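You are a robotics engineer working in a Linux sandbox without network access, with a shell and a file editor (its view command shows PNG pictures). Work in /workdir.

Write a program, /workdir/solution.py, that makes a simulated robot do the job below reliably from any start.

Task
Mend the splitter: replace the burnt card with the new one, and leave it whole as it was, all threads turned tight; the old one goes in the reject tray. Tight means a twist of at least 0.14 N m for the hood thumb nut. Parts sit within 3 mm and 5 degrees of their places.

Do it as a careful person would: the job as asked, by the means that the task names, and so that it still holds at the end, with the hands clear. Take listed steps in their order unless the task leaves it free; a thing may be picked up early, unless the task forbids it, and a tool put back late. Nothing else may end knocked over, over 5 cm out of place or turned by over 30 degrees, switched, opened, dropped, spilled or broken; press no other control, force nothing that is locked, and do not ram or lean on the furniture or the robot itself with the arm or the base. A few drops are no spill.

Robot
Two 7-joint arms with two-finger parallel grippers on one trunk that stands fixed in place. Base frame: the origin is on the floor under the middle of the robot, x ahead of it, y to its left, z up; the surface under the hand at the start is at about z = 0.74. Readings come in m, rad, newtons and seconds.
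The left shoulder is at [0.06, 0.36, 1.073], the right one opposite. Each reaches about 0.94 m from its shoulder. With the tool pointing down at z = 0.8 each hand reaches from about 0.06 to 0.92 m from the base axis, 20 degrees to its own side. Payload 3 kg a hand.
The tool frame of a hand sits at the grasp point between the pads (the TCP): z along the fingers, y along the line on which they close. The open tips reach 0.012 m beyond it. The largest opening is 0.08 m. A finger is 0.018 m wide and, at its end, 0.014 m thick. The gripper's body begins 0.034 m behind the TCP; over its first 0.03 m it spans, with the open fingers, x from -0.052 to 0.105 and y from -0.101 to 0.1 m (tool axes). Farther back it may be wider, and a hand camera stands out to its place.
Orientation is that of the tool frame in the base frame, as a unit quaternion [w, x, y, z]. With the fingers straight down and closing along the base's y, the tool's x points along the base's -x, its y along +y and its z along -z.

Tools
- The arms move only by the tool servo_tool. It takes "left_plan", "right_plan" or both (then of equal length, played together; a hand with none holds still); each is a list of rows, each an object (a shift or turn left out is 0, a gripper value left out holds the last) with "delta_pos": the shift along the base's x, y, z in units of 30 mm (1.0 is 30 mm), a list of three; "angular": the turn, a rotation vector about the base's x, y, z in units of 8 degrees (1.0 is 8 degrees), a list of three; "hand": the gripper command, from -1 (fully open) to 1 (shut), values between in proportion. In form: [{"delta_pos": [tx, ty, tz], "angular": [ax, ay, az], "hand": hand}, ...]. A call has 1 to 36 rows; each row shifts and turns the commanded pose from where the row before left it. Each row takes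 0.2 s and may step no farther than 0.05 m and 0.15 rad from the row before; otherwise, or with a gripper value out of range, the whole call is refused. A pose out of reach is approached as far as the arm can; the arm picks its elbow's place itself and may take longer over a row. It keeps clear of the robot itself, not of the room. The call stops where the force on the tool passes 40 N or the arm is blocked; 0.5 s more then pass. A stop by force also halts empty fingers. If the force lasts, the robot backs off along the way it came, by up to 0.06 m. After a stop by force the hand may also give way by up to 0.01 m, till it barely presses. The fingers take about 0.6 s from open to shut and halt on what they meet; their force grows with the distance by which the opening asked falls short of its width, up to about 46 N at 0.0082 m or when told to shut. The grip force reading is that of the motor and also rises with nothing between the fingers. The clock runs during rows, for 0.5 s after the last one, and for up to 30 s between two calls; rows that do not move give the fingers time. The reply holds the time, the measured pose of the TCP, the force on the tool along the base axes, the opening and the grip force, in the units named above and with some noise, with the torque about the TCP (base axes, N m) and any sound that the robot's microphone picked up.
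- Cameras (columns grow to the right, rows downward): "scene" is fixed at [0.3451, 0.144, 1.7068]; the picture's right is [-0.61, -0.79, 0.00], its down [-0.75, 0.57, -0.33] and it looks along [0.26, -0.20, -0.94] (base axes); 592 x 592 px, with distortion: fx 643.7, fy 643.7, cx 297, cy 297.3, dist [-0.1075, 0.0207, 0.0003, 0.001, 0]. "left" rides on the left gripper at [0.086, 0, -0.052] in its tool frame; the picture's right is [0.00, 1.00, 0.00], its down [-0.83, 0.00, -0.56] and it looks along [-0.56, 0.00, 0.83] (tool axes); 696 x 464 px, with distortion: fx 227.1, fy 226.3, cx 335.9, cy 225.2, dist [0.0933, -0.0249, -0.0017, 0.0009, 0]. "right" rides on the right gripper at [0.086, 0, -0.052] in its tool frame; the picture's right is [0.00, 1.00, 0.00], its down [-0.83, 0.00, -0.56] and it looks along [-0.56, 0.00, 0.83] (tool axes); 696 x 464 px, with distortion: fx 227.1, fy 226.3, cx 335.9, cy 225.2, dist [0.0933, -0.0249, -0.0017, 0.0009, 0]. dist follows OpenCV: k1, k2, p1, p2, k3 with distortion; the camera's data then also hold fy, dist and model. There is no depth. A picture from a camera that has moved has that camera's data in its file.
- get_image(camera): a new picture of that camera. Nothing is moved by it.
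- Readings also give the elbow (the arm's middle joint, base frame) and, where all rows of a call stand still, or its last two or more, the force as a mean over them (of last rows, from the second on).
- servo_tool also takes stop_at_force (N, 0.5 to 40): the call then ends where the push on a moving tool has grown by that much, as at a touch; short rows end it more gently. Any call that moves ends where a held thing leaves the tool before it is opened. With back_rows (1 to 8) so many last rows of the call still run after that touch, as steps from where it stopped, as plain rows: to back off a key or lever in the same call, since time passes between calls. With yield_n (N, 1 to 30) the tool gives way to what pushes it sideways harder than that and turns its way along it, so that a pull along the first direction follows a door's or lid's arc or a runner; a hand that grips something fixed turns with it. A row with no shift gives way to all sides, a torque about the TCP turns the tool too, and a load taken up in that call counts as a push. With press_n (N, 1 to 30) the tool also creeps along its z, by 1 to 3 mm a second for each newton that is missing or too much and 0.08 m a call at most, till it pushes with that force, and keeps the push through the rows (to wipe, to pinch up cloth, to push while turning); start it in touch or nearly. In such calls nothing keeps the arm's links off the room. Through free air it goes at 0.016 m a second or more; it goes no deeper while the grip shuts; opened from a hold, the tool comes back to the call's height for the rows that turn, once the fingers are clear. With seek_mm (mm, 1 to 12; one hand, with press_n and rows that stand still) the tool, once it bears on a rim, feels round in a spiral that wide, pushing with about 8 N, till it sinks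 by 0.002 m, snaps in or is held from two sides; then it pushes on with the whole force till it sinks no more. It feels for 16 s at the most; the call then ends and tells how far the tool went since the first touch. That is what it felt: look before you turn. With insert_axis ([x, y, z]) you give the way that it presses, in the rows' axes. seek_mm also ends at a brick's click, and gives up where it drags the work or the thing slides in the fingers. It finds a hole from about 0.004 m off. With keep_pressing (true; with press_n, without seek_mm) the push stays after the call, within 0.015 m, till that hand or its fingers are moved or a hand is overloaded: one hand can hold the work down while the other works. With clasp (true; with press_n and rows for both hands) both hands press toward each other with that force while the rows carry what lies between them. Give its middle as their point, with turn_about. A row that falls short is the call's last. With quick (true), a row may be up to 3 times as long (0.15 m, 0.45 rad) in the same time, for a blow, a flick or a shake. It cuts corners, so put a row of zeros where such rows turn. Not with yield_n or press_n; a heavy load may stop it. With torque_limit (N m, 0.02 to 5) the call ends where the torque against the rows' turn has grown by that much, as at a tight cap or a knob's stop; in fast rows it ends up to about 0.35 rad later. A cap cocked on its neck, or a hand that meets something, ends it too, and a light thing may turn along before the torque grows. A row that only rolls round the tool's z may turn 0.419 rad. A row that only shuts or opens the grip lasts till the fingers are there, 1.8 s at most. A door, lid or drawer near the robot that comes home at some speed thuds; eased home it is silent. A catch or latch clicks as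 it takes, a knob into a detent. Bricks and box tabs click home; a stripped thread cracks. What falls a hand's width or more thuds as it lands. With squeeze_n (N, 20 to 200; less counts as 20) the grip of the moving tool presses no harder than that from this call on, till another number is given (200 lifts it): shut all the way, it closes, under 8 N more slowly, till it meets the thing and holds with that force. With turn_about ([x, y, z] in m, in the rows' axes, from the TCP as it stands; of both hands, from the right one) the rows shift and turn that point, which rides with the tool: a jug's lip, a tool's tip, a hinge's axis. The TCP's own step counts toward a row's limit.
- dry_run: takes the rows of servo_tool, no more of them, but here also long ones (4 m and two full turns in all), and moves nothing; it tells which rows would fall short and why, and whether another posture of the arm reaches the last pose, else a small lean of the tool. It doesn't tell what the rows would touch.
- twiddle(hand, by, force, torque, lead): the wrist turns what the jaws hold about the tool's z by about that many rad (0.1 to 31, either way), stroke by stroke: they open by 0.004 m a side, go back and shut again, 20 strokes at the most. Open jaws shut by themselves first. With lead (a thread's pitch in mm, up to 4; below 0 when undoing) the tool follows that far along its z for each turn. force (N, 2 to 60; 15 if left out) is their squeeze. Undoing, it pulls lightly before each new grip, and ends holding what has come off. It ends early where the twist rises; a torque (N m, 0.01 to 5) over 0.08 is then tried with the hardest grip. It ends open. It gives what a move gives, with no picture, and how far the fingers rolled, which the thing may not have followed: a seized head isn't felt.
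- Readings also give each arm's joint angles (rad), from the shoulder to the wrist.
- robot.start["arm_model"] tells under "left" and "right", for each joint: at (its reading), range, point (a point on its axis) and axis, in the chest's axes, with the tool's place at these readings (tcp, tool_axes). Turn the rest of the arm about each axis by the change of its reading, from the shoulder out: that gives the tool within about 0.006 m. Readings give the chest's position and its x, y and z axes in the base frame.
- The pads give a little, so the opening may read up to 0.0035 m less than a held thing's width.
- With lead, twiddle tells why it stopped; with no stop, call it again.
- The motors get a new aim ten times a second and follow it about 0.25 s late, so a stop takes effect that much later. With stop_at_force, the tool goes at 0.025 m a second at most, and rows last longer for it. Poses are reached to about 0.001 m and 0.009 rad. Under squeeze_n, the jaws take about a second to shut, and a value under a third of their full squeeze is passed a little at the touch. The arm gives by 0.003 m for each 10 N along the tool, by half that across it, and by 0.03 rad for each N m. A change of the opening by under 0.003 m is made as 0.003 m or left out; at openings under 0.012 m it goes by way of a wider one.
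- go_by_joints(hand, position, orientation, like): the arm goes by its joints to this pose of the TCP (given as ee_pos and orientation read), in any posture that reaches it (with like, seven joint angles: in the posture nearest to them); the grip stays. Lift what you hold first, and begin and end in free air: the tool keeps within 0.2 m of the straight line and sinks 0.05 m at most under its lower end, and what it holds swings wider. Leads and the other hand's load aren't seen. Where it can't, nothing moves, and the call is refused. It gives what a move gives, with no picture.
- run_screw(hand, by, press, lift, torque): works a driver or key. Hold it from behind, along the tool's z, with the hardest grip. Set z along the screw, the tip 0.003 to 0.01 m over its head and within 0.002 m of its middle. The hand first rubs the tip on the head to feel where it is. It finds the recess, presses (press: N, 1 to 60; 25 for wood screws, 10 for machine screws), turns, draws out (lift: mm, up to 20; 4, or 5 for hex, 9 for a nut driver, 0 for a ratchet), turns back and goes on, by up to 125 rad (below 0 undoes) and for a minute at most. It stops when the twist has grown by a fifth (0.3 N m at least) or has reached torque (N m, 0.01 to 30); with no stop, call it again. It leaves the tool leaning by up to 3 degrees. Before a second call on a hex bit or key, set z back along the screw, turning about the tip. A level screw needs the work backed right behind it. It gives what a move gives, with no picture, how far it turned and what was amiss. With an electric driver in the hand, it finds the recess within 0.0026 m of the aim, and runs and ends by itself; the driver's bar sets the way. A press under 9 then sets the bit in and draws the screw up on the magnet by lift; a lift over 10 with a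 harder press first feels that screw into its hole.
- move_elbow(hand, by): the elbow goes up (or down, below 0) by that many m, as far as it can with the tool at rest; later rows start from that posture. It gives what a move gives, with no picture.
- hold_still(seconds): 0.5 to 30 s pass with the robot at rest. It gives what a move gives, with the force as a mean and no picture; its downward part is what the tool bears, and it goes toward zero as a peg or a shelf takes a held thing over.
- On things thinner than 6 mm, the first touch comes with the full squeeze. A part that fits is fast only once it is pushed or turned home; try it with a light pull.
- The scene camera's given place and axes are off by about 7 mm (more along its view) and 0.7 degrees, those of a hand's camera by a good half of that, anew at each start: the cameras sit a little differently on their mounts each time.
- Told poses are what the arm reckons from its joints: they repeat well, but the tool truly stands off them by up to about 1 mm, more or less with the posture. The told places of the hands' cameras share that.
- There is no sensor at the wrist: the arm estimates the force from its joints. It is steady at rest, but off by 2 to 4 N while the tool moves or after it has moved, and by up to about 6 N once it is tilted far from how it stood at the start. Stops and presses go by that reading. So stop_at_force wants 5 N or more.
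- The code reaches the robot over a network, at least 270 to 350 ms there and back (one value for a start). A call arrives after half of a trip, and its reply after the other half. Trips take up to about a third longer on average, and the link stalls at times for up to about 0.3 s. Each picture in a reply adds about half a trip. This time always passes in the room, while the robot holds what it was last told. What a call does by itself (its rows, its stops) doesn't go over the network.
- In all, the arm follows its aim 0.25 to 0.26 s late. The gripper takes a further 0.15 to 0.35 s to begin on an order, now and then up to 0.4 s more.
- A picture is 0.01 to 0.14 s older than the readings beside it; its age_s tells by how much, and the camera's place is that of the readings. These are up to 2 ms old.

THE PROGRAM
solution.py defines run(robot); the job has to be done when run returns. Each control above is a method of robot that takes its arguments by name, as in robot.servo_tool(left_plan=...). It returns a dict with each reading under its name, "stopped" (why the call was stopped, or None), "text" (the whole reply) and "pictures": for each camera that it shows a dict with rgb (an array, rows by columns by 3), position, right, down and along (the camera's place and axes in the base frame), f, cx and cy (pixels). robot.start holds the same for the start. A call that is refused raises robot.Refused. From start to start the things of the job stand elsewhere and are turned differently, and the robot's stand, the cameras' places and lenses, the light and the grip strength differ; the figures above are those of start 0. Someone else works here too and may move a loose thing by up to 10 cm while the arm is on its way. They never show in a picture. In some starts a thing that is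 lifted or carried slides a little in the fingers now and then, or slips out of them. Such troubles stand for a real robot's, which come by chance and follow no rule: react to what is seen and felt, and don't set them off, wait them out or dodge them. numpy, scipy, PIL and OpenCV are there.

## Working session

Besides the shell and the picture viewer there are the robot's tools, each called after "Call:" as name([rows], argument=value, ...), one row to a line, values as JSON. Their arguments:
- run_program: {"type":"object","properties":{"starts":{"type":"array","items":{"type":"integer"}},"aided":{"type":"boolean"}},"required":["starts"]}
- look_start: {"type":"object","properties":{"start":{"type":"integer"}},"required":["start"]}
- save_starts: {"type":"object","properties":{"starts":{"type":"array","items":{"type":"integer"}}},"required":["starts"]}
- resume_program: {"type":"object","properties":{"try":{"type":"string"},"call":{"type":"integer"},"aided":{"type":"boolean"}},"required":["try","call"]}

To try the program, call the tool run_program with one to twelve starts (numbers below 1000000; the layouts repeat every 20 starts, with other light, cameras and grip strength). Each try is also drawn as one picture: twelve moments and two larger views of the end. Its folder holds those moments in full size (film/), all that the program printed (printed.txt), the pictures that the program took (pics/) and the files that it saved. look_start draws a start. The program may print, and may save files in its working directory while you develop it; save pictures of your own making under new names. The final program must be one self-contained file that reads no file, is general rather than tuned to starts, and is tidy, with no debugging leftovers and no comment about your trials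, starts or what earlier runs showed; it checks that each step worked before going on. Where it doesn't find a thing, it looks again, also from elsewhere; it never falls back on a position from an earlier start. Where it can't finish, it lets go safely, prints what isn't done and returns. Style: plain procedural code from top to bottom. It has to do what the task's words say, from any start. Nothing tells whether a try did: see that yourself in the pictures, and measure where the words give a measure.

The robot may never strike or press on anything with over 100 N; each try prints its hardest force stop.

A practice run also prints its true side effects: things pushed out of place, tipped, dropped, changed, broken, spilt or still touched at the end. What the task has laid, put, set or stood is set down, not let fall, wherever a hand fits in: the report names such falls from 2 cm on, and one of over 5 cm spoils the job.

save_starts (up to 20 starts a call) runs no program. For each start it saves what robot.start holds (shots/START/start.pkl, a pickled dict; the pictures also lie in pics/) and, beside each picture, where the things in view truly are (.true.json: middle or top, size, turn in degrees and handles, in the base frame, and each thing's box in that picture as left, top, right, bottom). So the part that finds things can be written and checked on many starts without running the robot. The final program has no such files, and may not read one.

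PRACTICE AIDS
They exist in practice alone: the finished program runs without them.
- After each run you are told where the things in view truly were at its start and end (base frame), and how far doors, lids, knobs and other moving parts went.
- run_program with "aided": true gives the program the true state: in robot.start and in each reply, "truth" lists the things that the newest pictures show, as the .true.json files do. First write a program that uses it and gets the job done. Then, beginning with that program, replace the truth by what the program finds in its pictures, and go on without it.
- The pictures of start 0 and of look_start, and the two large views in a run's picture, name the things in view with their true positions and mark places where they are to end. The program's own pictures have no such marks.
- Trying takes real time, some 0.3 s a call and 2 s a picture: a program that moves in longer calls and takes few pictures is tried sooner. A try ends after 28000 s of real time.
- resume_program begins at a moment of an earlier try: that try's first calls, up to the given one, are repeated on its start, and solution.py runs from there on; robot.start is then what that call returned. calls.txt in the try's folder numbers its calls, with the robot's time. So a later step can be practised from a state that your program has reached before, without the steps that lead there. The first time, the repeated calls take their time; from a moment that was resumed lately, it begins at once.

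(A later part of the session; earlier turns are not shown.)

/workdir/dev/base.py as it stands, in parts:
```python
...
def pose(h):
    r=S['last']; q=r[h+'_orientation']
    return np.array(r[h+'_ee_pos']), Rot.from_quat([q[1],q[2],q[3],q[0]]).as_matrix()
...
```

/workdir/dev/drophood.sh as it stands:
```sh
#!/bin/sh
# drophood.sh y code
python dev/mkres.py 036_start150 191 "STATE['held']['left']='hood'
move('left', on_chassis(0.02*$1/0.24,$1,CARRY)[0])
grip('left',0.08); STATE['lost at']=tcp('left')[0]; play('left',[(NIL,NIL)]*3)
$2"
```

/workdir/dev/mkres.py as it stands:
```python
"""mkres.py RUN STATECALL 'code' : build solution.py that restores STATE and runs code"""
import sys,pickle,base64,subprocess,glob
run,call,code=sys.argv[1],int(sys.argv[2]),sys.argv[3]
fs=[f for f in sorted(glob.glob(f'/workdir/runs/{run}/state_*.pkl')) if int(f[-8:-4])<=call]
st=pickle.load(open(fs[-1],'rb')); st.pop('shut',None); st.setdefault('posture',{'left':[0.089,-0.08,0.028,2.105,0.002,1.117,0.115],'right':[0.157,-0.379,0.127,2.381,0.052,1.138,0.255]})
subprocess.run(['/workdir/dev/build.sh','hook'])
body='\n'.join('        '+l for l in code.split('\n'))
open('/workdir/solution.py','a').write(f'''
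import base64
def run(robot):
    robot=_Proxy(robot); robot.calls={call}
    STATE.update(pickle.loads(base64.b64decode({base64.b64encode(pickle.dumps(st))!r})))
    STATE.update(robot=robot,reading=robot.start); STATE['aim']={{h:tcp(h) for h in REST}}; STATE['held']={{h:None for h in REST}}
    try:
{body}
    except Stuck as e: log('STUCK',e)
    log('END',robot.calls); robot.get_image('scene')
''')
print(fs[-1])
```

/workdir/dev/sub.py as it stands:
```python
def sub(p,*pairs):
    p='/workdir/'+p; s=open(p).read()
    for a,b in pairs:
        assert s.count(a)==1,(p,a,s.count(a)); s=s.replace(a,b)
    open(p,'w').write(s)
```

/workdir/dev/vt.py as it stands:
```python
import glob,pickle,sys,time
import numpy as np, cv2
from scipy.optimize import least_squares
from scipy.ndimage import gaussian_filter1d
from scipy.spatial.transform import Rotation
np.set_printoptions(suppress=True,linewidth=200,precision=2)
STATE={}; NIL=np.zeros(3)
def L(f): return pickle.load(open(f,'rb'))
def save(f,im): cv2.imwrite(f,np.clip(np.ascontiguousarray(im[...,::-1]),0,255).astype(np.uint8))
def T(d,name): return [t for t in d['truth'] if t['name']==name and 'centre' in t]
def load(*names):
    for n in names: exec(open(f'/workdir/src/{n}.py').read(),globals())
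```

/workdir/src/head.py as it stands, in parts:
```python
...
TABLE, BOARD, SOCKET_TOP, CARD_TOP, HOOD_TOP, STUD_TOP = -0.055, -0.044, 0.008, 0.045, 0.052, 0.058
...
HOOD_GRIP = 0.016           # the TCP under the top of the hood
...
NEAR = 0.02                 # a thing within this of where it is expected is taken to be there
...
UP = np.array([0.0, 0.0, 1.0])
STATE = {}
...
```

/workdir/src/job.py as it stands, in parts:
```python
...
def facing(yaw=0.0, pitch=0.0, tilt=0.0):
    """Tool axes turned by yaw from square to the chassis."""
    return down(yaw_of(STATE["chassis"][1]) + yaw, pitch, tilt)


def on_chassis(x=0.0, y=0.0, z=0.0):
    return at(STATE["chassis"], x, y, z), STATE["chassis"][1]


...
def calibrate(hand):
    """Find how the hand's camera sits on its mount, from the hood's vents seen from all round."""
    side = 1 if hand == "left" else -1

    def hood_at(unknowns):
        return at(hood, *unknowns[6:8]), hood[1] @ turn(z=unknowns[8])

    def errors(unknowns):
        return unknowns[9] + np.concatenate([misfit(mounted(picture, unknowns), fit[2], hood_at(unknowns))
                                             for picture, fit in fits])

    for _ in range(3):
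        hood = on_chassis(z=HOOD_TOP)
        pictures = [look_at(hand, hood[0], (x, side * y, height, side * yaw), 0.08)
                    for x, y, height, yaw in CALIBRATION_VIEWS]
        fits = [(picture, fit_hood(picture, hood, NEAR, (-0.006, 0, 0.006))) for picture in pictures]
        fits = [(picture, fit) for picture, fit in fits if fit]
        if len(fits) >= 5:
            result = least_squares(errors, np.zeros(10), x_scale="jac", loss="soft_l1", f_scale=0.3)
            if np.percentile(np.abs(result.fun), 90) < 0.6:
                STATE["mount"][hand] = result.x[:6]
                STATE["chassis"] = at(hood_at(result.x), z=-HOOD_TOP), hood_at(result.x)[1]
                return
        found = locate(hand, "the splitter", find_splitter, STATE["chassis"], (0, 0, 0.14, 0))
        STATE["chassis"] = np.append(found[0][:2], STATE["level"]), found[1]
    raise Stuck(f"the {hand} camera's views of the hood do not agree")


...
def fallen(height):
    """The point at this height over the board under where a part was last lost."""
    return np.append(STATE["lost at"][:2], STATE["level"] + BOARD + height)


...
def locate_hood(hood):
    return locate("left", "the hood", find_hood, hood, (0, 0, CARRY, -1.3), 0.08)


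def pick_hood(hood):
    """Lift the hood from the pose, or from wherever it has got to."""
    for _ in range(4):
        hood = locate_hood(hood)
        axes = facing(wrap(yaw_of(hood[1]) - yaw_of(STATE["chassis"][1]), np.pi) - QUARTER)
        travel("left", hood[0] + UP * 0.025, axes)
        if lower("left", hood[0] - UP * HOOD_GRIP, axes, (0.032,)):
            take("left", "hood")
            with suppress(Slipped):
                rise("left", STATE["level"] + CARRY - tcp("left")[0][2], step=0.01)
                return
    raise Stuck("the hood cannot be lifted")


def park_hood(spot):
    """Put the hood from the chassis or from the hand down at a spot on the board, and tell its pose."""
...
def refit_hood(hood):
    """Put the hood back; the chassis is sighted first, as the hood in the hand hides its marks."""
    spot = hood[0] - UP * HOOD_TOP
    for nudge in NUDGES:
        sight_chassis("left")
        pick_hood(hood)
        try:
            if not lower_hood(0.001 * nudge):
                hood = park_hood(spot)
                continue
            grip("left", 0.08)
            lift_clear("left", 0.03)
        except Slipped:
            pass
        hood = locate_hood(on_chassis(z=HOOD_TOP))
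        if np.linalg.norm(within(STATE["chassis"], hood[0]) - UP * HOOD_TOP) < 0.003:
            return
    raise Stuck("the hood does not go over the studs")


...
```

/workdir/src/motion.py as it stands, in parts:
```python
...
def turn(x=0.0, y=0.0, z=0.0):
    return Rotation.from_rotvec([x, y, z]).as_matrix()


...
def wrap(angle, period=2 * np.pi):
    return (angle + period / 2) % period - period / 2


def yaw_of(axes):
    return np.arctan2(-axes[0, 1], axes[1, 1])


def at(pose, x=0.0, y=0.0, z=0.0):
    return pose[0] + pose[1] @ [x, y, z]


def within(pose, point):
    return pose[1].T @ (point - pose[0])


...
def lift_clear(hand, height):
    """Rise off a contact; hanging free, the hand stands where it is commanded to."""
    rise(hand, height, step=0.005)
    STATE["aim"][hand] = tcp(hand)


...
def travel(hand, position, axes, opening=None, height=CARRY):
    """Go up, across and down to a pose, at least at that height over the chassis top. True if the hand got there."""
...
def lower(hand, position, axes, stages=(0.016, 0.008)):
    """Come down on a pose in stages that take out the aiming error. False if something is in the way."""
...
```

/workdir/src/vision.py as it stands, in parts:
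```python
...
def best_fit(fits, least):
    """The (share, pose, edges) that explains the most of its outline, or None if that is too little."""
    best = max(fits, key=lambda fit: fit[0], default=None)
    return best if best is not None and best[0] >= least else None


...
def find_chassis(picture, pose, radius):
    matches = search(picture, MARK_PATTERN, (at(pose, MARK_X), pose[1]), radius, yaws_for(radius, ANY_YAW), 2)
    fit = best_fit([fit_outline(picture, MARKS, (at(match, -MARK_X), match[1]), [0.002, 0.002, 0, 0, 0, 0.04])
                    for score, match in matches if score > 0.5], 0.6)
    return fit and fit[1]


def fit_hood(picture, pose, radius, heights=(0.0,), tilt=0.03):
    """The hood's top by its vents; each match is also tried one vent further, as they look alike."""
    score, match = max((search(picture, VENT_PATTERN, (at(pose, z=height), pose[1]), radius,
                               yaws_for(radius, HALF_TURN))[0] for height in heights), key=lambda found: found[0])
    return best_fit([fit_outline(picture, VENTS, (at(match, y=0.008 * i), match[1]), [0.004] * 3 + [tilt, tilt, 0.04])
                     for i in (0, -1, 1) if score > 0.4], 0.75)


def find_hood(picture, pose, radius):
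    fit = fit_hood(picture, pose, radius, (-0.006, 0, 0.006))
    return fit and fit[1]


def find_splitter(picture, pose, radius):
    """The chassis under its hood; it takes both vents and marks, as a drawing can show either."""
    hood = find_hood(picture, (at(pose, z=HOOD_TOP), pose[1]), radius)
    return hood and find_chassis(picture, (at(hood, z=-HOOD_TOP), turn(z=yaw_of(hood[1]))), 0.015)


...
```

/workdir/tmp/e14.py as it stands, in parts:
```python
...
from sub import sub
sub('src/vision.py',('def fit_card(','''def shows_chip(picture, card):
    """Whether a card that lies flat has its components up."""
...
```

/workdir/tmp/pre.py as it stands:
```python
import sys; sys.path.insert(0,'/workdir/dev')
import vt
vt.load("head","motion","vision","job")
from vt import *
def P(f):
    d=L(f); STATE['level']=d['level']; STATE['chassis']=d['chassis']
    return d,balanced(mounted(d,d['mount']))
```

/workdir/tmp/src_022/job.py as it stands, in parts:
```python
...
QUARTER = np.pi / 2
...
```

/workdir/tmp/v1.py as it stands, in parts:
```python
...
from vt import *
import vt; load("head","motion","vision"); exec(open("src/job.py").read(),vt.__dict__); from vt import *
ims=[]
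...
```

View /workdir/tmp/a.png

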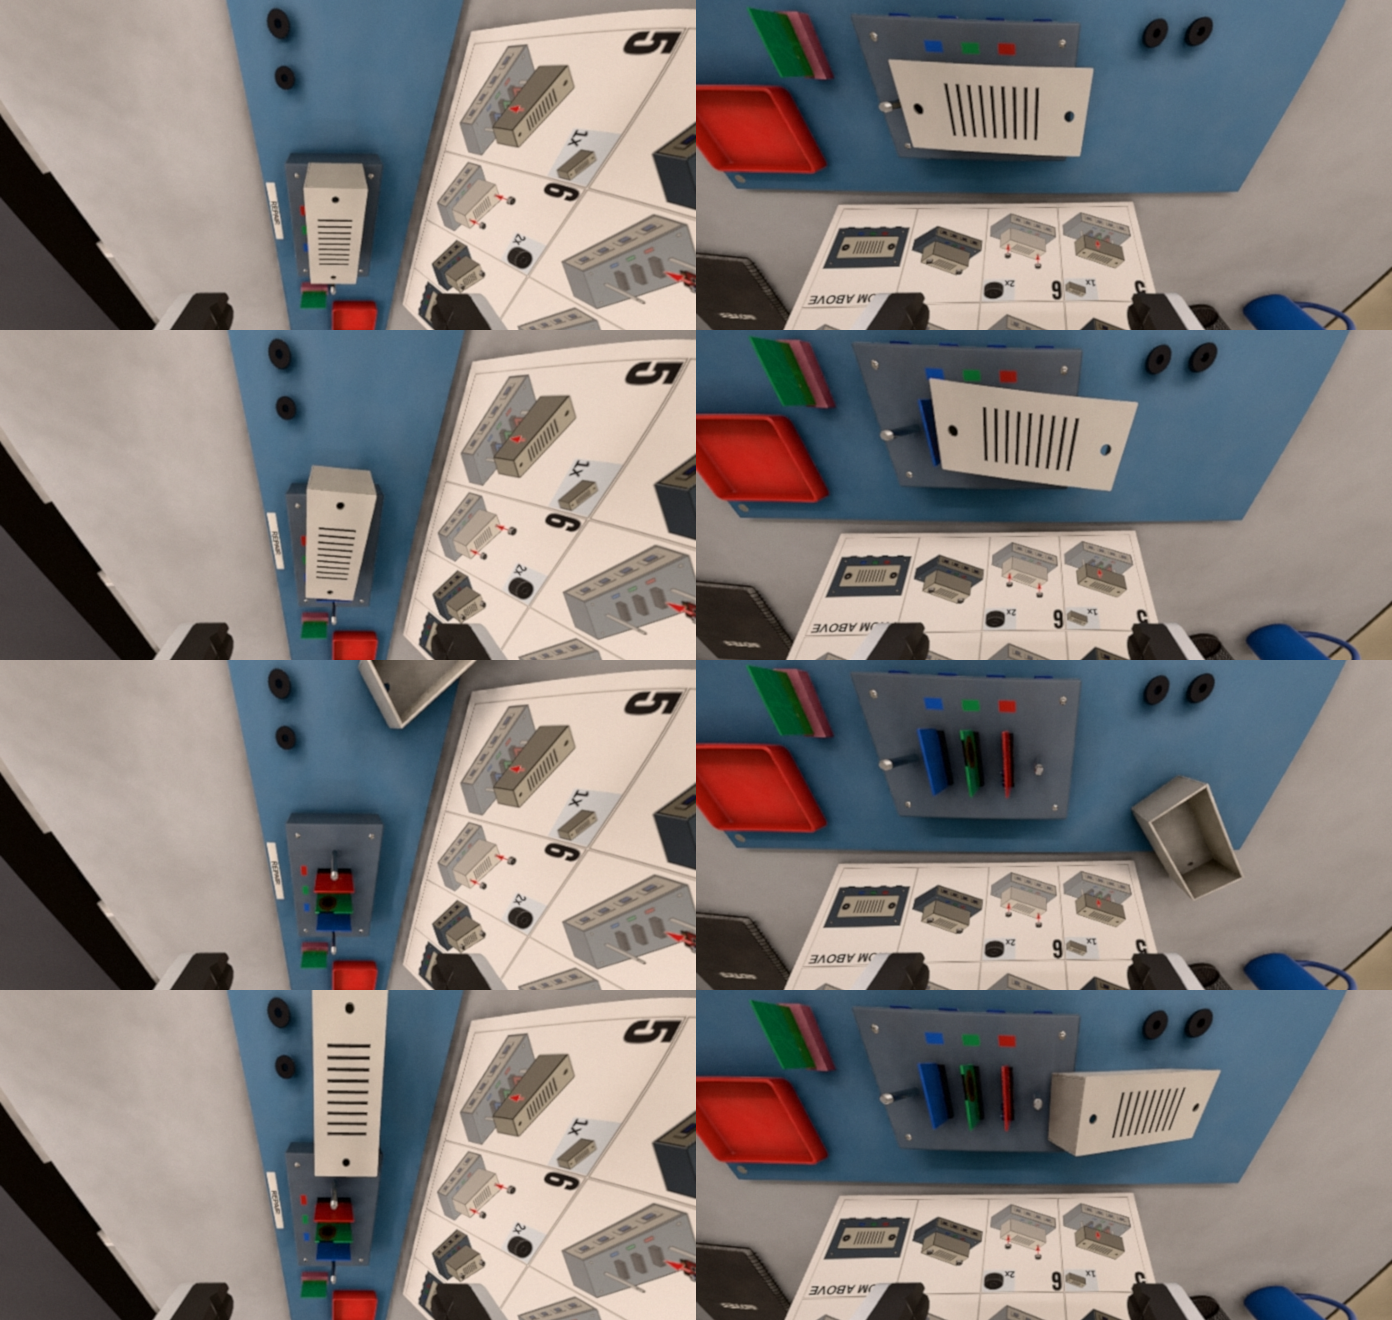

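```bash
cd /workdir && cat > tmp/v9.py <<'E'
exec(open('/workdir/tmp/pre.py').read())
def wide(picture,pose,radius):
    base=np.append(pose[0][:2],STATE['level']+HOOD_TOP)
    fits=[fit_hood(picture,(base,STATE['chassis'][1]@turn(lean)),radius,np.arange(BOARD-0.012,0.014,0.007),0.12) for lean in (0,-0.35,0.35)]
    return fits
for r,y in (('044',0.02),('045',0.05),('046',0.09),('047',0.14)):
    for i in (1,2):
        d,p=P(f'runs/{r}_start150/snap_00{i}.pkl')
        t0=time.time()
        fits=wide(p,on_chassis(0,y,0),0.13)
        print(r,i,round(time.time()-t0),[f and (round(f[0],2),(within(STATE['chassis'],f[1][0])*1000).round(),np.degrees(Rotation.from_matrix(f[1][1]).as_rotvec()).round()) for f in fits])
E
python tmp/v9.py
```

```text
044 1 20 [(np.float64(1.0), array([ 1., 18., 52.]), array([ 4., -0., -1.])), (np.float64(0.81), array([  4., -12.,  14.]), array([-10.,   2.,  -3.])), None]
044 2 20 [(np.float64(1.0), array([ 1., 22., 57.]), array([ 4.,  0., -1.])), (np.float64(1.0), array([ 1., 22., 57.]), array([ 4.,  0., -1.])), (np.float64(0.78), array([ 1., 38., 59.]), array([ 5.,  0., -1.]))]
045 1 18 [(np.float64(1.0), array([ 0., 45., 55.]), array([ 5., -0., -5.])), (np.float64(0.8), array([-3., 21., 20.]), array([-10.,  -1.,  -4.])), None]
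045 2 19 [(np.float64(1.0), array([ 0., 47., 59.]), array([ 6.,  1., -5.])), (np.float64(1.0), array([ 0., 47., 59.]), array([ 6.,  1., -5.])), (np.float64(0.78), array([ 2., 63., 61.]), array([ 6.,  1., -5.]))]
046 1 18 [None, None, None]
046 2 18 [None, None, None]
047 1 16 [(np.float64(1.0), array([ 11., 151.,  30.]), array([-22.,   0.,  -0.])), (np.float64(1.0), array([ 11., 151.,  30.]), array([-22.,   0.,  -0.])), (np.float64(1.0), array([ 11., 151.,  30.]), array([-22.,   0.,  -0.]))]
047 2 18 [None, (np.float64(1.0), array([ 12., 152.,  28.]), array([-22.,   0.,  -0.])), None]
```

```bash
cd /workdir && python - <<'E'
import sys; sys.path.insert(0,'dev')
from sub import sub
sub('src/vision.py',('''def fit_hood(picture, pose, radius, heights=(0.0,), tilt=0.03):''','''def fit_hood(picture, pose, radius, heights=(-0.006, 0, 0.006), tilt=0.03):'''),
('''    fit = fit_hood(picture, pose, radius, (-0.006, 0, 0.006))
    return fit and fit[1]
''','''    """A hood that is not level at the expected height may have fallen onto the studs or lean on the chassis."""
    fits = [fit_hood(picture, pose, radius)]
    if radius > NEAR and not (fits[0] and fits[0][0] > 0.9):
        top = np.append(pose[0][:2], STATE["level"] + HOOD_TOP)
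        fits += [fit_hood(picture, (top, STATE["chassis"][1] @ turn(lean)), radius, np.arange(TABLE, 0.014, 0.007), 0.12)
                 for lean in (0, -0.35)]
    fit = best_fit(filter(None, fits), 0.85)
    return fit and fit[1]
'''),
('''    hood = find_hood(picture, (at(pose, z=HOOD_TOP), pose[1]), radius)
    return hood and find_chassis(picture, (at(hood, z=-HOOD_TOP), turn(z=yaw_of(hood[1]))), 0.015)
''','''    fit = fit_hood(picture, (at(pose, z=HOOD_TOP), pose[1]), radius)
    return fit and find_chassis(picture, (at(fit[1], z=-HOOD_TOP), turn(z=yaw_of(fit[1][1]))), 0.015)
'''))
sub('src/job.py',("fit_hood(picture, hood, NEAR, (-0.006, 0, 0.006))","fit_hood(picture, hood, NEAR)"),
('''        axes = facing(wrap(yaw_of(hood[1]) - yaw_of(STATE["chassis"][1]), np.pi) - QUARTER)
        travel("left", hood[0] + UP * 0.025, axes)
        if lower("left", hood[0] - UP * HOOD_GRIP, axes, (0.032,)):
''','''        lean = hood[1] @ turn(z=-yaw_of(hood[1]))
        axes = lean @ facing(wrap(yaw_of(hood[1]) - yaw_of(STATE["chassis"][1]), np.pi) - QUARTER)
        hold = at(hood, z=-HOOD_GRIP)
        travel("left", hold + UP * 0.04, axes)
        if lower("left", hold, axes, (0.032,)):
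'''),
('''            lift_clear("left", 0.03)
        except Slipped:
            pass
        hood = locate_hood(on_chassis(z=HOOD_TOP))
''','''            lift_clear("left", 0.03)
            hood = locate_hood(on_chassis(z=HOOD_TOP))
        except Slipped:
            hood = locate_hood((fallen(HOOD_TOP), hood[1]))
'''))
E
grep -h '= fit_hood' runs/036_start*/log.txt | sed 's/.*-> //' | cut -c1-4 | sort | uniq -c
cat > tmp/hoodcode.txt <<'E'
spot=np.array([0.6348,0.3541,0.7514])
_ph=pick_hood
def fake(h):
    globals()['pick_hood']=_ph; raise Slipped
globals()['pick_hood']=fake
hood=park_hood(spot)
refit_hood(hood)
E
dev/drophood.sh 0.14 "$(cat tmp/hoodcode.txt)"
```

```text
      2 0.85
      1 0.89
      1 0.94
      3 0.96
      1 0.97
      1 0.98
    204 1.00
1291 solution.py
/workdir/runs/036_start150/state_0185.pkl
```

Call:
resume_program(try="036_start150", call=191, aided=true)

```text
start 150: the program ran to its end; ended at 462 s after 48 calls; force stops 0; side effects: none; picture: runs/048_start150/film.png
truly, at the start (base frame, m): card hood middle [0.615, 0.12, 0.821], turned -90.0 degrees; card middle [0.58, -0.043, 0.777], turned -90.0 degrees; hood thumb nut middle [0.615, 0.176, 0.852], turned -90.0 degrees; hood thumb nut middle [0.615, 0.064, 0.852], turned -90.0 degrees; reject tray top [0.655, -0.135, 0.755], turned -90.0 degrees; reject tray middle [0.655, -0.135, 0.762], turned -90.0 degrees; splitter chassis middle [0.613, 0.12, 0.802], turned -90.0 degrees; repair board middle [0.625, 0.12, 0.751], turned -90.0 degrees; splitter leaflet middle [0.847, 0.111, 0.873], turned -89.0 degrees
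truly, at the end (base frame, m): card hood middle [0.615, 0.12, 0.821], turned -90.0 degrees; card middle [0.58, -0.043, 0.777], turned -90.0 degrees; hood thumb nut middle [0.565, 0.284, 0.756], turned 103.0 degrees; hood thumb nut middle [0.565, 0.323, 0.756], turned 111.0 degrees; reject tray top [0.655, -0.136, 0.755], turned -90.0 degrees; splitter chassis middle [0.613, 0.12, 0.802], turned -90.0 degrees; repair board middle [0.625, 0.119, 0.751], turned -90.0 degrees; splitter leaflet middle [0.847, 0.111, 0.873], turned -89.0 degrees; reject tray middle [0.655, -0.136, 0.762], turned -90.0 degrees
```

```bash
cd /workdir && dev/drophood.sh 0.04 "$(cat tmp/hoodcode.txt)"
```

```text
1291 solution.py
/workdir/runs/036_start150/state_0185.pkl
```

Call:
resume_program(try="036_start150", call=191, aided=true)

```text
start 150: the program ran to its end; ended at 461 s after 48 calls; force stops 0; side effects: none; picture: runs/049_start150/film.png
truly, at the start (base frame, m): card hood middle [0.615, 0.12, 0.821], turned -90.0 degrees; card middle [0.58, -0.043, 0.777], turned -90.0 degrees; hood thumb nut middle [0.615, 0.176, 0.852], turned -90.0 degrees; hood thumb nut middle [0.615, 0.064, 0.852], turned -90.0 degrees; reject tray top [0.655, -0.135, 0.755], turned -90.0 degrees; reject tray middle [0.655, -0.135, 0.762], turned -90.0 degrees; splitter chassis middle [0.613, 0.12, 0.802], turned -90.0 degrees; repair board middle [0.625, 0.12, 0.751], turned -90.0 degrees; splitter leaflet middle [0.847, 0.111, 0.873], turned -89.0 degrees
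truly, at the end (base frame, m): card hood middle [0.615, 0.119, 0.821], turned -90.0 degrees; card middle [0.58, -0.043, 0.777], turned -90.0 degrees; hood thumb nut middle [0.565, 0.284, 0.756], turned 103.0 degrees; hood thumb nut middle [0.565, 0.323, 0.756], turned 111.0 degrees; reject tray top [0.655, -0.136, 0.755], turned -90.0 degrees; splitter chassis middle [0.613, 0.12, 0.802], turned -90.0 degrees; repair board middle [0.625, 0.119, 0.751], turned -90.0 degrees; splitter leaflet middle [0.847, 0.111, 0.873], turned -89.0 degrees; reject tray middle [0.655, -0.136, 0.762], turned -90.0 degrees
```

```bash
cd /workdir && for r in 048 049; do grep -v -e '= grip'  runs/${r}_start150/log.txt | sed 's/F=\[.*Mz=[^ ]*//; s/  */ /g' | cut -c1-140 | awk '/> refit_hood/{exit} {print}'; tail -3 runs/${r}_start150/log.txt | cut -c1-150; done
```

```text
 373.7 > park_hood [634.8 354.1 751.4] call 194
 373.7 > pick_hood [626.5 258.6 803.4]r[-0. -0. -0.1] call 194
 376.3 pic 1 call 197 left [0.2531, 0.4521, 1.3201] hood[627, 261, 801]y-90t23 card[615, 147, 819]y-90t0 card[580, -43, 777]y-90t0 card[615,
 376.3 = fit_hood 0.0200 -> None 
 376.3 = fit_hood 0.1300 -> None 
 376.3 = fit_hood 0.1300 0.1200 -> 1.00:[626.1 270.2 825.9]r[-22.8 0.4 -0.5] 
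 376.3 = fit_hood 0.1300 0.1200 -> 1.00:[626.1 270.2 825.9]r[-22.9 0.4 -0.5] 
 393.7 pic 2 call 200 left [0.2489, 0.455, 1.3218]
 393.7 = fit_hood 0.0200 -> 1.00:[625.9 270.2 825.8]r[-23. 0.5 -0.5] 
 393.7 = seek left 0.0800 -> [625.9 270.2 825.8]r[-23. 0.5 -0.5] 
 401.3 = lower left -> True l p=[625.5 263.8 810.9]r[-18.2 -17.4 -89.2] w=0.0798 g=0.0
 406.0 < pick_hood -> None l p=[625.7 264.4 907. ]r[-18.2 -17.4 -89.2] w=0.0559 g=43.0
 413.5 = touch left 0.0500 -> True l p=[635.3 353.9 787.2]r[ 0.3 -0.1 -90. ] w=0.0559 g=43.2
 416.7 = set_down left 0.0800 -> None l p=[634.7 354.5 807. ]r[ 0.3 -0.1 -90. ] w=0.0798 g=0.0
 416.7 < park_hood -> [634.8 354.1 803.4]r[-0. -0. -0.1] l p=[634.7 354.5 807. ]r[ 0.3 -0.1 -90. ] w=0.0798 g=0.0
 460.7  < refit_hood -> None l p=[613.3 118.4 907. ]r[ -0.1  -0.1 -74.8] F=[-0.2, -0.6, 0.7] Mz=-0.05 w=0.0798 g=0.1
 460.7  END 238
 460.7  pic 7 call 239 scene 
 373.3 > park_hood [634.8 354.1 751.4] call 194
 373.3 > pick_hood [617.4 158.8 803.4]r[-0. -0. -0.1] call 194
 375.9 pic 1 call 197 left [0.276, 0.4161, 1.3111] hood[617, 161, 829]y-91t1 card[580, -43, 777]y-90t0 chassis[613, 120, 802]y-90t0 leaflet[
 375.9 = fit_hood 0.0200 -> None 
 375.9 = fit_hood 0.1300 -> None 
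 375.9 = fit_hood 0.1300 0.1200 -> 1.00:[616.8 159.9 855.7]r[-0.6 0.2 -0.9] 
 375.9 = fit_hood 0.1300 0.1200 -> 1.00:[616.8 159.9 855.7]r[-0.7 0.2 -0.9] 
 393.6 pic 2 call 200 left [0.2759, 0.417, 1.311]
 393.6 = fit_hood 0.0200 -> 1.00:[616.9 160. 855.7]r[-0.7 0.1 -0.8] 
 393.6 = seek left 0.0800 -> [616.9 160. 855.7]r[-0.7 0.1 -0.8] 
 400.6 = lower left -> True l p=[616.8 159.2 839.5]r[ -0.5 -0.4 -90.5] w=0.0798 g=0.1
 404.7 < pick_hood -> None l p=[616.8 159.1 907.3]r[ -0.5 -0.4 -90.6] w=0.0559 g=43.2
 412.7 = touch left 0.0500 -> True l p=[635.1 353.4 787.3]r[ 0. 0. -89.9] w=0.0559 g=43.2
 415.7 = set_down left 0.0800 -> None l p=[634.7 353.4 807.4]r[ 0.1 -0.1 -89.9] w=0.0798 g=0.0
 415.7 < park_hood -> [634.8 354.1 803.4]r[-0. -0. -0.1] l p=[634.7 353.4 807.4]r[ 0.1 -0.1 -89.9] w=0.0798 g=0.0
 459.4  < refit_hood -> None l p=[614.9 118.8 907.5]r[  0.2   0.2 -75. ] F=[0.5, 0.2, -0.2] Mz=0.1 w=0.0798 g=0.0
 459.4  END 238
 459.4  pic 7 call 239 scene 
```

```bash
cd /workdir && wc -l src/*.py && cat src/head.py && cat src/motion.py
```

```text
   67 src/head.py
  621 src/job.py
  195 src/motion.py
  325 src/vision.py
 1208 total
"""Mend the splitter: open it, swap the burnt card for the new one, close it and tighten the nuts.

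The left hand works the nuts and the hood, the right hand the cards. A pose is a pair (position, axes) in the
base frame. The chassis frame has its origin in the middle of the chassis top, y along the row of studs and
the colour marks on its -x side.
"""
from contextlib import suppress
from functools import partial

import cv2
import numpy as np
from scipy.ndimage import gaussian_filter1d
from scipy.optimize import least_squares
from scipy.spatial.transform import Rotation

REST = {"left": np.array([0.42, 0.34, 1.07]), "right": np.array([0.52, -0.29, 1.07])}
TABLE_Z = 0.74

# Sizes of the parts in m; heights count from the chassis top.
TABLE, BOARD, SOCKET_TOP, CARD_TOP, HOOD_TOP, STUD_TOP = -0.055, -0.044, 0.008, 0.045, 0.052, 0.058
STUD_Y, MARK_X = 0.056, -0.038
NUT_RADIUS, NUT_HEIGHT = 0.0093, 0.0105
SPARE_TOP = BOARD + 0.048
SLOTS = {"red": 0.03, "green": 0.0, "blue": -0.03}

# Blocks that the hand keeps out of, as spans in the chassis frame: the table, the board, the chassis, what
# stands on it, and the leaning leaflet behind the board.
KEEP_OUT = [((-1, 1), (-1, 1), (-1, TABLE)), ((-0.095, 0.115), (-0.33, 0.33), (-1, BOARD)),
            ((-0.06, 0.057), (-0.092, 0.092), (-1, 0)), ((-0.031, 0.031), (-0.071, 0.071), (-1, 0.065)),
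            ((0.13, 1), (-1, 1), (-1, 0)), ((0.16, 1), (-1, 1), (-1, 0.05)), ((0.19, 1), (-1, 1), (-1, 0.21))]
ELBOW_ROOM = -0.2, -0.03, TABLE     # a place in front of the board where a hand can turn and lean freely

# How things are gripped and carried.
TIPS = 0.012                # the fingertips beyond the TCP
NUT_GRIP = 0.0135           # the TCP over the foot of a nut
HOOD_GRIP = 0.016           # the TCP under the top of the hood
CARD_GRIP = 0.002           # the TCP under the top edge of a card
CARD_PINCH = 0.027          # the same where a fallen card is taken by its side edges
CARRY = 0.112               # the TCP over the chassis top at which any held part clears the studs
STROKE = 4.1                # the roll of one stroke on a nut, in rad
LIGHT_SQUEEZE = 20          # a grip, in N, that slips on a seated nut without dragging the chassis round
NUT_TORQUE = 0.25           # the 0.14 N m that count as tight, plus the error of the reading
THINNEST = {"nut": 0.008, "hood": 0.05, "card": 0.0001, "fallen card": 0.035}   # the least opening on a held part
NEAR = 0.02                 # a thing within this of where it is expected is taken to be there

# Weights on red, green and blue that bring out a kind of surface.
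DARK = (-1 / 3, -1 / 3, -1 / 3)
GOLD = (0.5, 0.5, -1)
TINTS = {"red": (1, -0.5, -0.5), "green": (-0.5, 1, -0.5), "blue": (-0.5, -0.5, 1)}

# How the aim is shifted from one attempt at fitting a part to the next.
NUDGES = np.array([(0, 0, 0), (0, 0, 0), (0, -1, 0), (0, 1, 0), (1, 0, 0), (-1, 0, 0), (0, 0, 0)])

QUARTER = np.pi / 2
NIL = np.zeros(3)
UP = np.array([0.0, 0.0, 1.0])
STATE = {}


class Stuck(Exception):
    """A step cannot be finished."""


class Slipped(Exception):
    """The fingers have lost the part that they held."""


# ---------------------------------------------------------------- poses and readings

def turn(x=0.0, y=0.0, z=0.0):
    return Rotation.from_rotvec([x, y, z]).as_matrix()


def down(yaw, pitch=0.0, tilt=0.0):
    """Tool axes with the fingers down, turned by yaw, pitched about the closing line and tilted across it."""
    return turn(z=yaw) @ turn(tilt, pitch) @ np.diag([-1.0, 1.0, -1.0])


def wrap(angle, period=2 * np.pi):
    return (angle + period / 2) % period - period / 2


def yaw_of(axes):
    return np.arctan2(-axes[0, 1], axes[1, 1])


def at(pose, x=0.0, y=0.0, z=0.0):
    return pose[0] + pose[1] @ [x, y, z]


def within(pose, point):
    return pose[1].T @ (point - pose[0])


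def tcp(hand):
    w, x, y, z = STATE["reading"][hand + "_orientation"]
    return np.array(STATE["reading"][hand + "_ee_pos"]), Rotation.from_quat([x, y, z, w]).as_matrix()


def width(hand):
    return STATE["reading"][hand + "_grip_width"]


def load(hand):
    """The upward force on the tool."""
    return STATE["reading"][hand + "_force"][2]


def holds(hand):
    return STATE["held"][hand]


def wrist(hand):
    """How far the wrist is turned from the middle of its range, anticlockwise from above."""
    angle = STATE["reading"][hand + "_joint angles"][6] - np.mean(STATE["model"][hand]["range"][6])
    return angle if hand == "left" else -angle


# ---------------------------------------------------------------- moving

def play(hand, steps, opening=None, **options):
    """Run (shift, turn) steps and keep track of the commanded pose. True if all of them were made."""
    rows = [{"delta_pos": (way / 0.03).tolist(), "angular": (swing / np.radians(8)).tolist()} for way, swing in steps]
    if opening is not None:
        rows[0]["hand"] = float(np.clip(1 - opening / 0.04, -1, 1))
        STATE["held"][hand] = None
    reading = STATE["reading"] = STATE["robot"].servo_tool(**{hand + "_plan": rows}, **options)
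    STATE["sounds"] += "".join(line for line in reading["text"].splitlines() if line.startswith("heard"))
    if holds(hand) and ("left the tool" in reading["text"] or width(hand) < THINNEST[holds(hand)]):
        STATE["held"][hand], STATE["aim"][hand], STATE["lost at"] = None, tcp(hand), tcp(hand)[0]
        raise Slipped
    position, axes = STATE["aim"][hand]
    way = np.sum([way for way, _ in steps], axis=0)
    if reading["stopped"] and "stop_at_force" in options and "row's line" in reading["stopped"] and way.any():
        STATE["aim"][hand] = position + way * (way @ (tcp(hand)[0] - position)) / (way @ way), axes
        return False
    if reading["stopped"] or "out of reach" in reading["text"] or "press_n" in options:
        STATE["aim"][hand] = tcp(hand)
        return False
    for _, swing in steps:
        axes = turn(*swing) @ axes
    STATE["aim"][hand] = position + way, axes
    return True


def grip(hand, opening, squeeze=200):
    play(hand, [(NIL, NIL)], opening, squeeze_n=squeeze)


def take(hand, part, squeeze=200):
    """Shut the fingers on a part; from now on every move checks that it is still there."""
    grip(hand, 0, squeeze)
    STATE["held"][hand] = part


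def roll(hand, angle, opening=None, step=0.41, **options):
    """Set the grip, then roll the hand about its own axis, anticlockwise from above."""
    count = int(abs(angle) / step) + 1
    steps = [(NIL, -STATE["aim"][hand][1][:, 2] * angle / count)] * count
    return play(hand, [(NIL, NIL)] + steps, opening, **options)


def move(hand, position, axes=None, opening=None, step=0.04, **options):
    """Go in a straight line, turning the way round that the wrist allows. True if the hand got there."""
    start, start_axes = STATE["aim"][hand]
    way, change = position - start, np.eye(3) if axes is None else axes @ start_axes.T
    quaternion = Rotation.from_matrix(change).as_quat()
    twist = wrap(2 * np.arctan2(quaternion[2], quaternion[3]))
    if abs(twist) > 0.2:
        twist = wrap(twist + wrist(hand)) - wrist(hand)
    swing = Rotation.from_matrix(change @ turn(z=-twist)).as_rotvec()
    step = min(step, 0.012) if holds(hand) == "fallen card" else step
    count = int(max(1, np.ceil(np.linalg.norm(way) / step), np.ceil((abs(twist) + np.linalg.norm(swing)) / 0.14)))
    turns = [turn(*swing * i / count) @ turn(z=twist * i / count) for i in range(count + 1)]
    steps = [(way / count, Rotation.from_matrix(b @ a.T).as_rotvec()) for a, b in zip(turns, turns[1:])]
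    # On a long way the right elbow swings out toward the wall; raised before every short leg, it stays in.
    tuck = hand == "right" and (np.linalg.norm(way[:2]) > 0.05 or abs(twist) > 0.5)
    rows = min(36, int(np.ceil(count * 0.12 / max(np.linalg.norm(way), 0.12)))) if tuck else 36
    for first in range(0, count, rows):
        if tuck:
            STATE["reading"] = STATE["robot"].move_elbow(hand=hand, by=0.1)
        if not play(hand, steps[first:first + rows], opening, **options):
            return False
    return True


def rise(hand, height, **options):
    return move(hand, STATE["aim"][hand][0] + UP * height, **options)


def lift_clear(hand, height):
    """Rise off a contact; hanging free, the hand stands where it is commanded to."""
    rise(hand, height, step=0.005)
    STATE["aim"][hand] = tcp(hand)


def trim(hand):
    """While the hand hangs free, draw the record of its commanded pose toward where it is measured."""
    (position, axes), (now, now_axes) = STATE["aim"][hand], tcp(hand)
    swing = Rotation.from_matrix(now_axes @ axes.T).as_rotvec()
    STATE["aim"][hand] = position + 0.6 * (now - position) * [1, 1, 0.5], turn(*0.6 * swing) @ axes


def travel(hand, position, axes, opening=None, height=CARRY):
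    """Go up, across and down to a pose, at least at that height over the chassis top. True if the hand got there."""
    level = STATE["level"] + height
    if STATE["aim"][hand][0][2] < level - 0.003:
        rise(hand, level - STATE["aim"][hand][0][2], step=0.025)
    across = move(hand, np.append(position[:2], max(position[2], level)), axes, opening)
    return across and (position[2] > level - 0.001 or move(hand, position, axes, step=0.025))


def lower(hand, position, axes, stages=(0.016, 0.008)):
    """Come down on a pose in stages that take out the aiming error. False if something is in the way."""
    for height in stages:
        if STATE["aim"][hand][0][2] > position[2] + height + 0.002:
            if not move(hand, position + UP * height, axes, step=0.005, stop_at_force=12):
                return False
            trim(hand)
    return move(hand, position, axes, step=0.004, stop_at_force=12)


def touch(hand, depth, newtons=6):
    """Go down by at most the depth until a second push confirms a touch. True if it did."""
    floor, last = tcp(hand)[0][2] - depth, np.inf
    while tcp(hand)[0][2] > floor + 0.001:
        if rise(hand, min(floor - STATE["aim"][hand][0][2], -0.003), step=0.002, stop_at_force=newtons):
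            return False
        if last - tcp(hand)[0][2] < 0.001:
            return True
        last = tcp(hand)[0][2]
    return False


def held_fast(hand):
    """Pull lightly: True if what the hand holds does not come along."""
    start = tcp(hand)[0][2]
    for _ in range(3):
        before = tcp(hand)[0][2]
        rise(hand, 0.005, step=0.0025, stop_at_force=6)
        if tcp(hand)[0][2] - start > 0.003:
            return False
        if tcp(hand)[0][2] - before < 0.001:
            break
    return True


def withdraw(hand):
    """Go back to where the hand is out of the other one's way."""
    if np.linalg.norm(tcp(hand)[0] - REST[hand]) < 0.01 or (hand == "left" and travel(hand, REST[hand], down(0), 0.08)):
        return
    # Going by its joints unwinds the arm; on a straight way the right elbow can end up against the wall.
    robot = STATE["robot"]
    rise(hand, max(STATE["level"] + CARRY + 0.04 - tcp(hand)[0][2], 0), step=0.025)
    try:
        STATE["reading"] = robot.go_by_joints(hand=hand, position=REST[hand].tolist(), orientation=[0, 0, 1, 0],
                                              like=STATE["posture"][hand])
        STATE["aim"][hand] = tcp(hand)
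    except robot.Refused:
        travel(hand, REST[hand], down(0))
```

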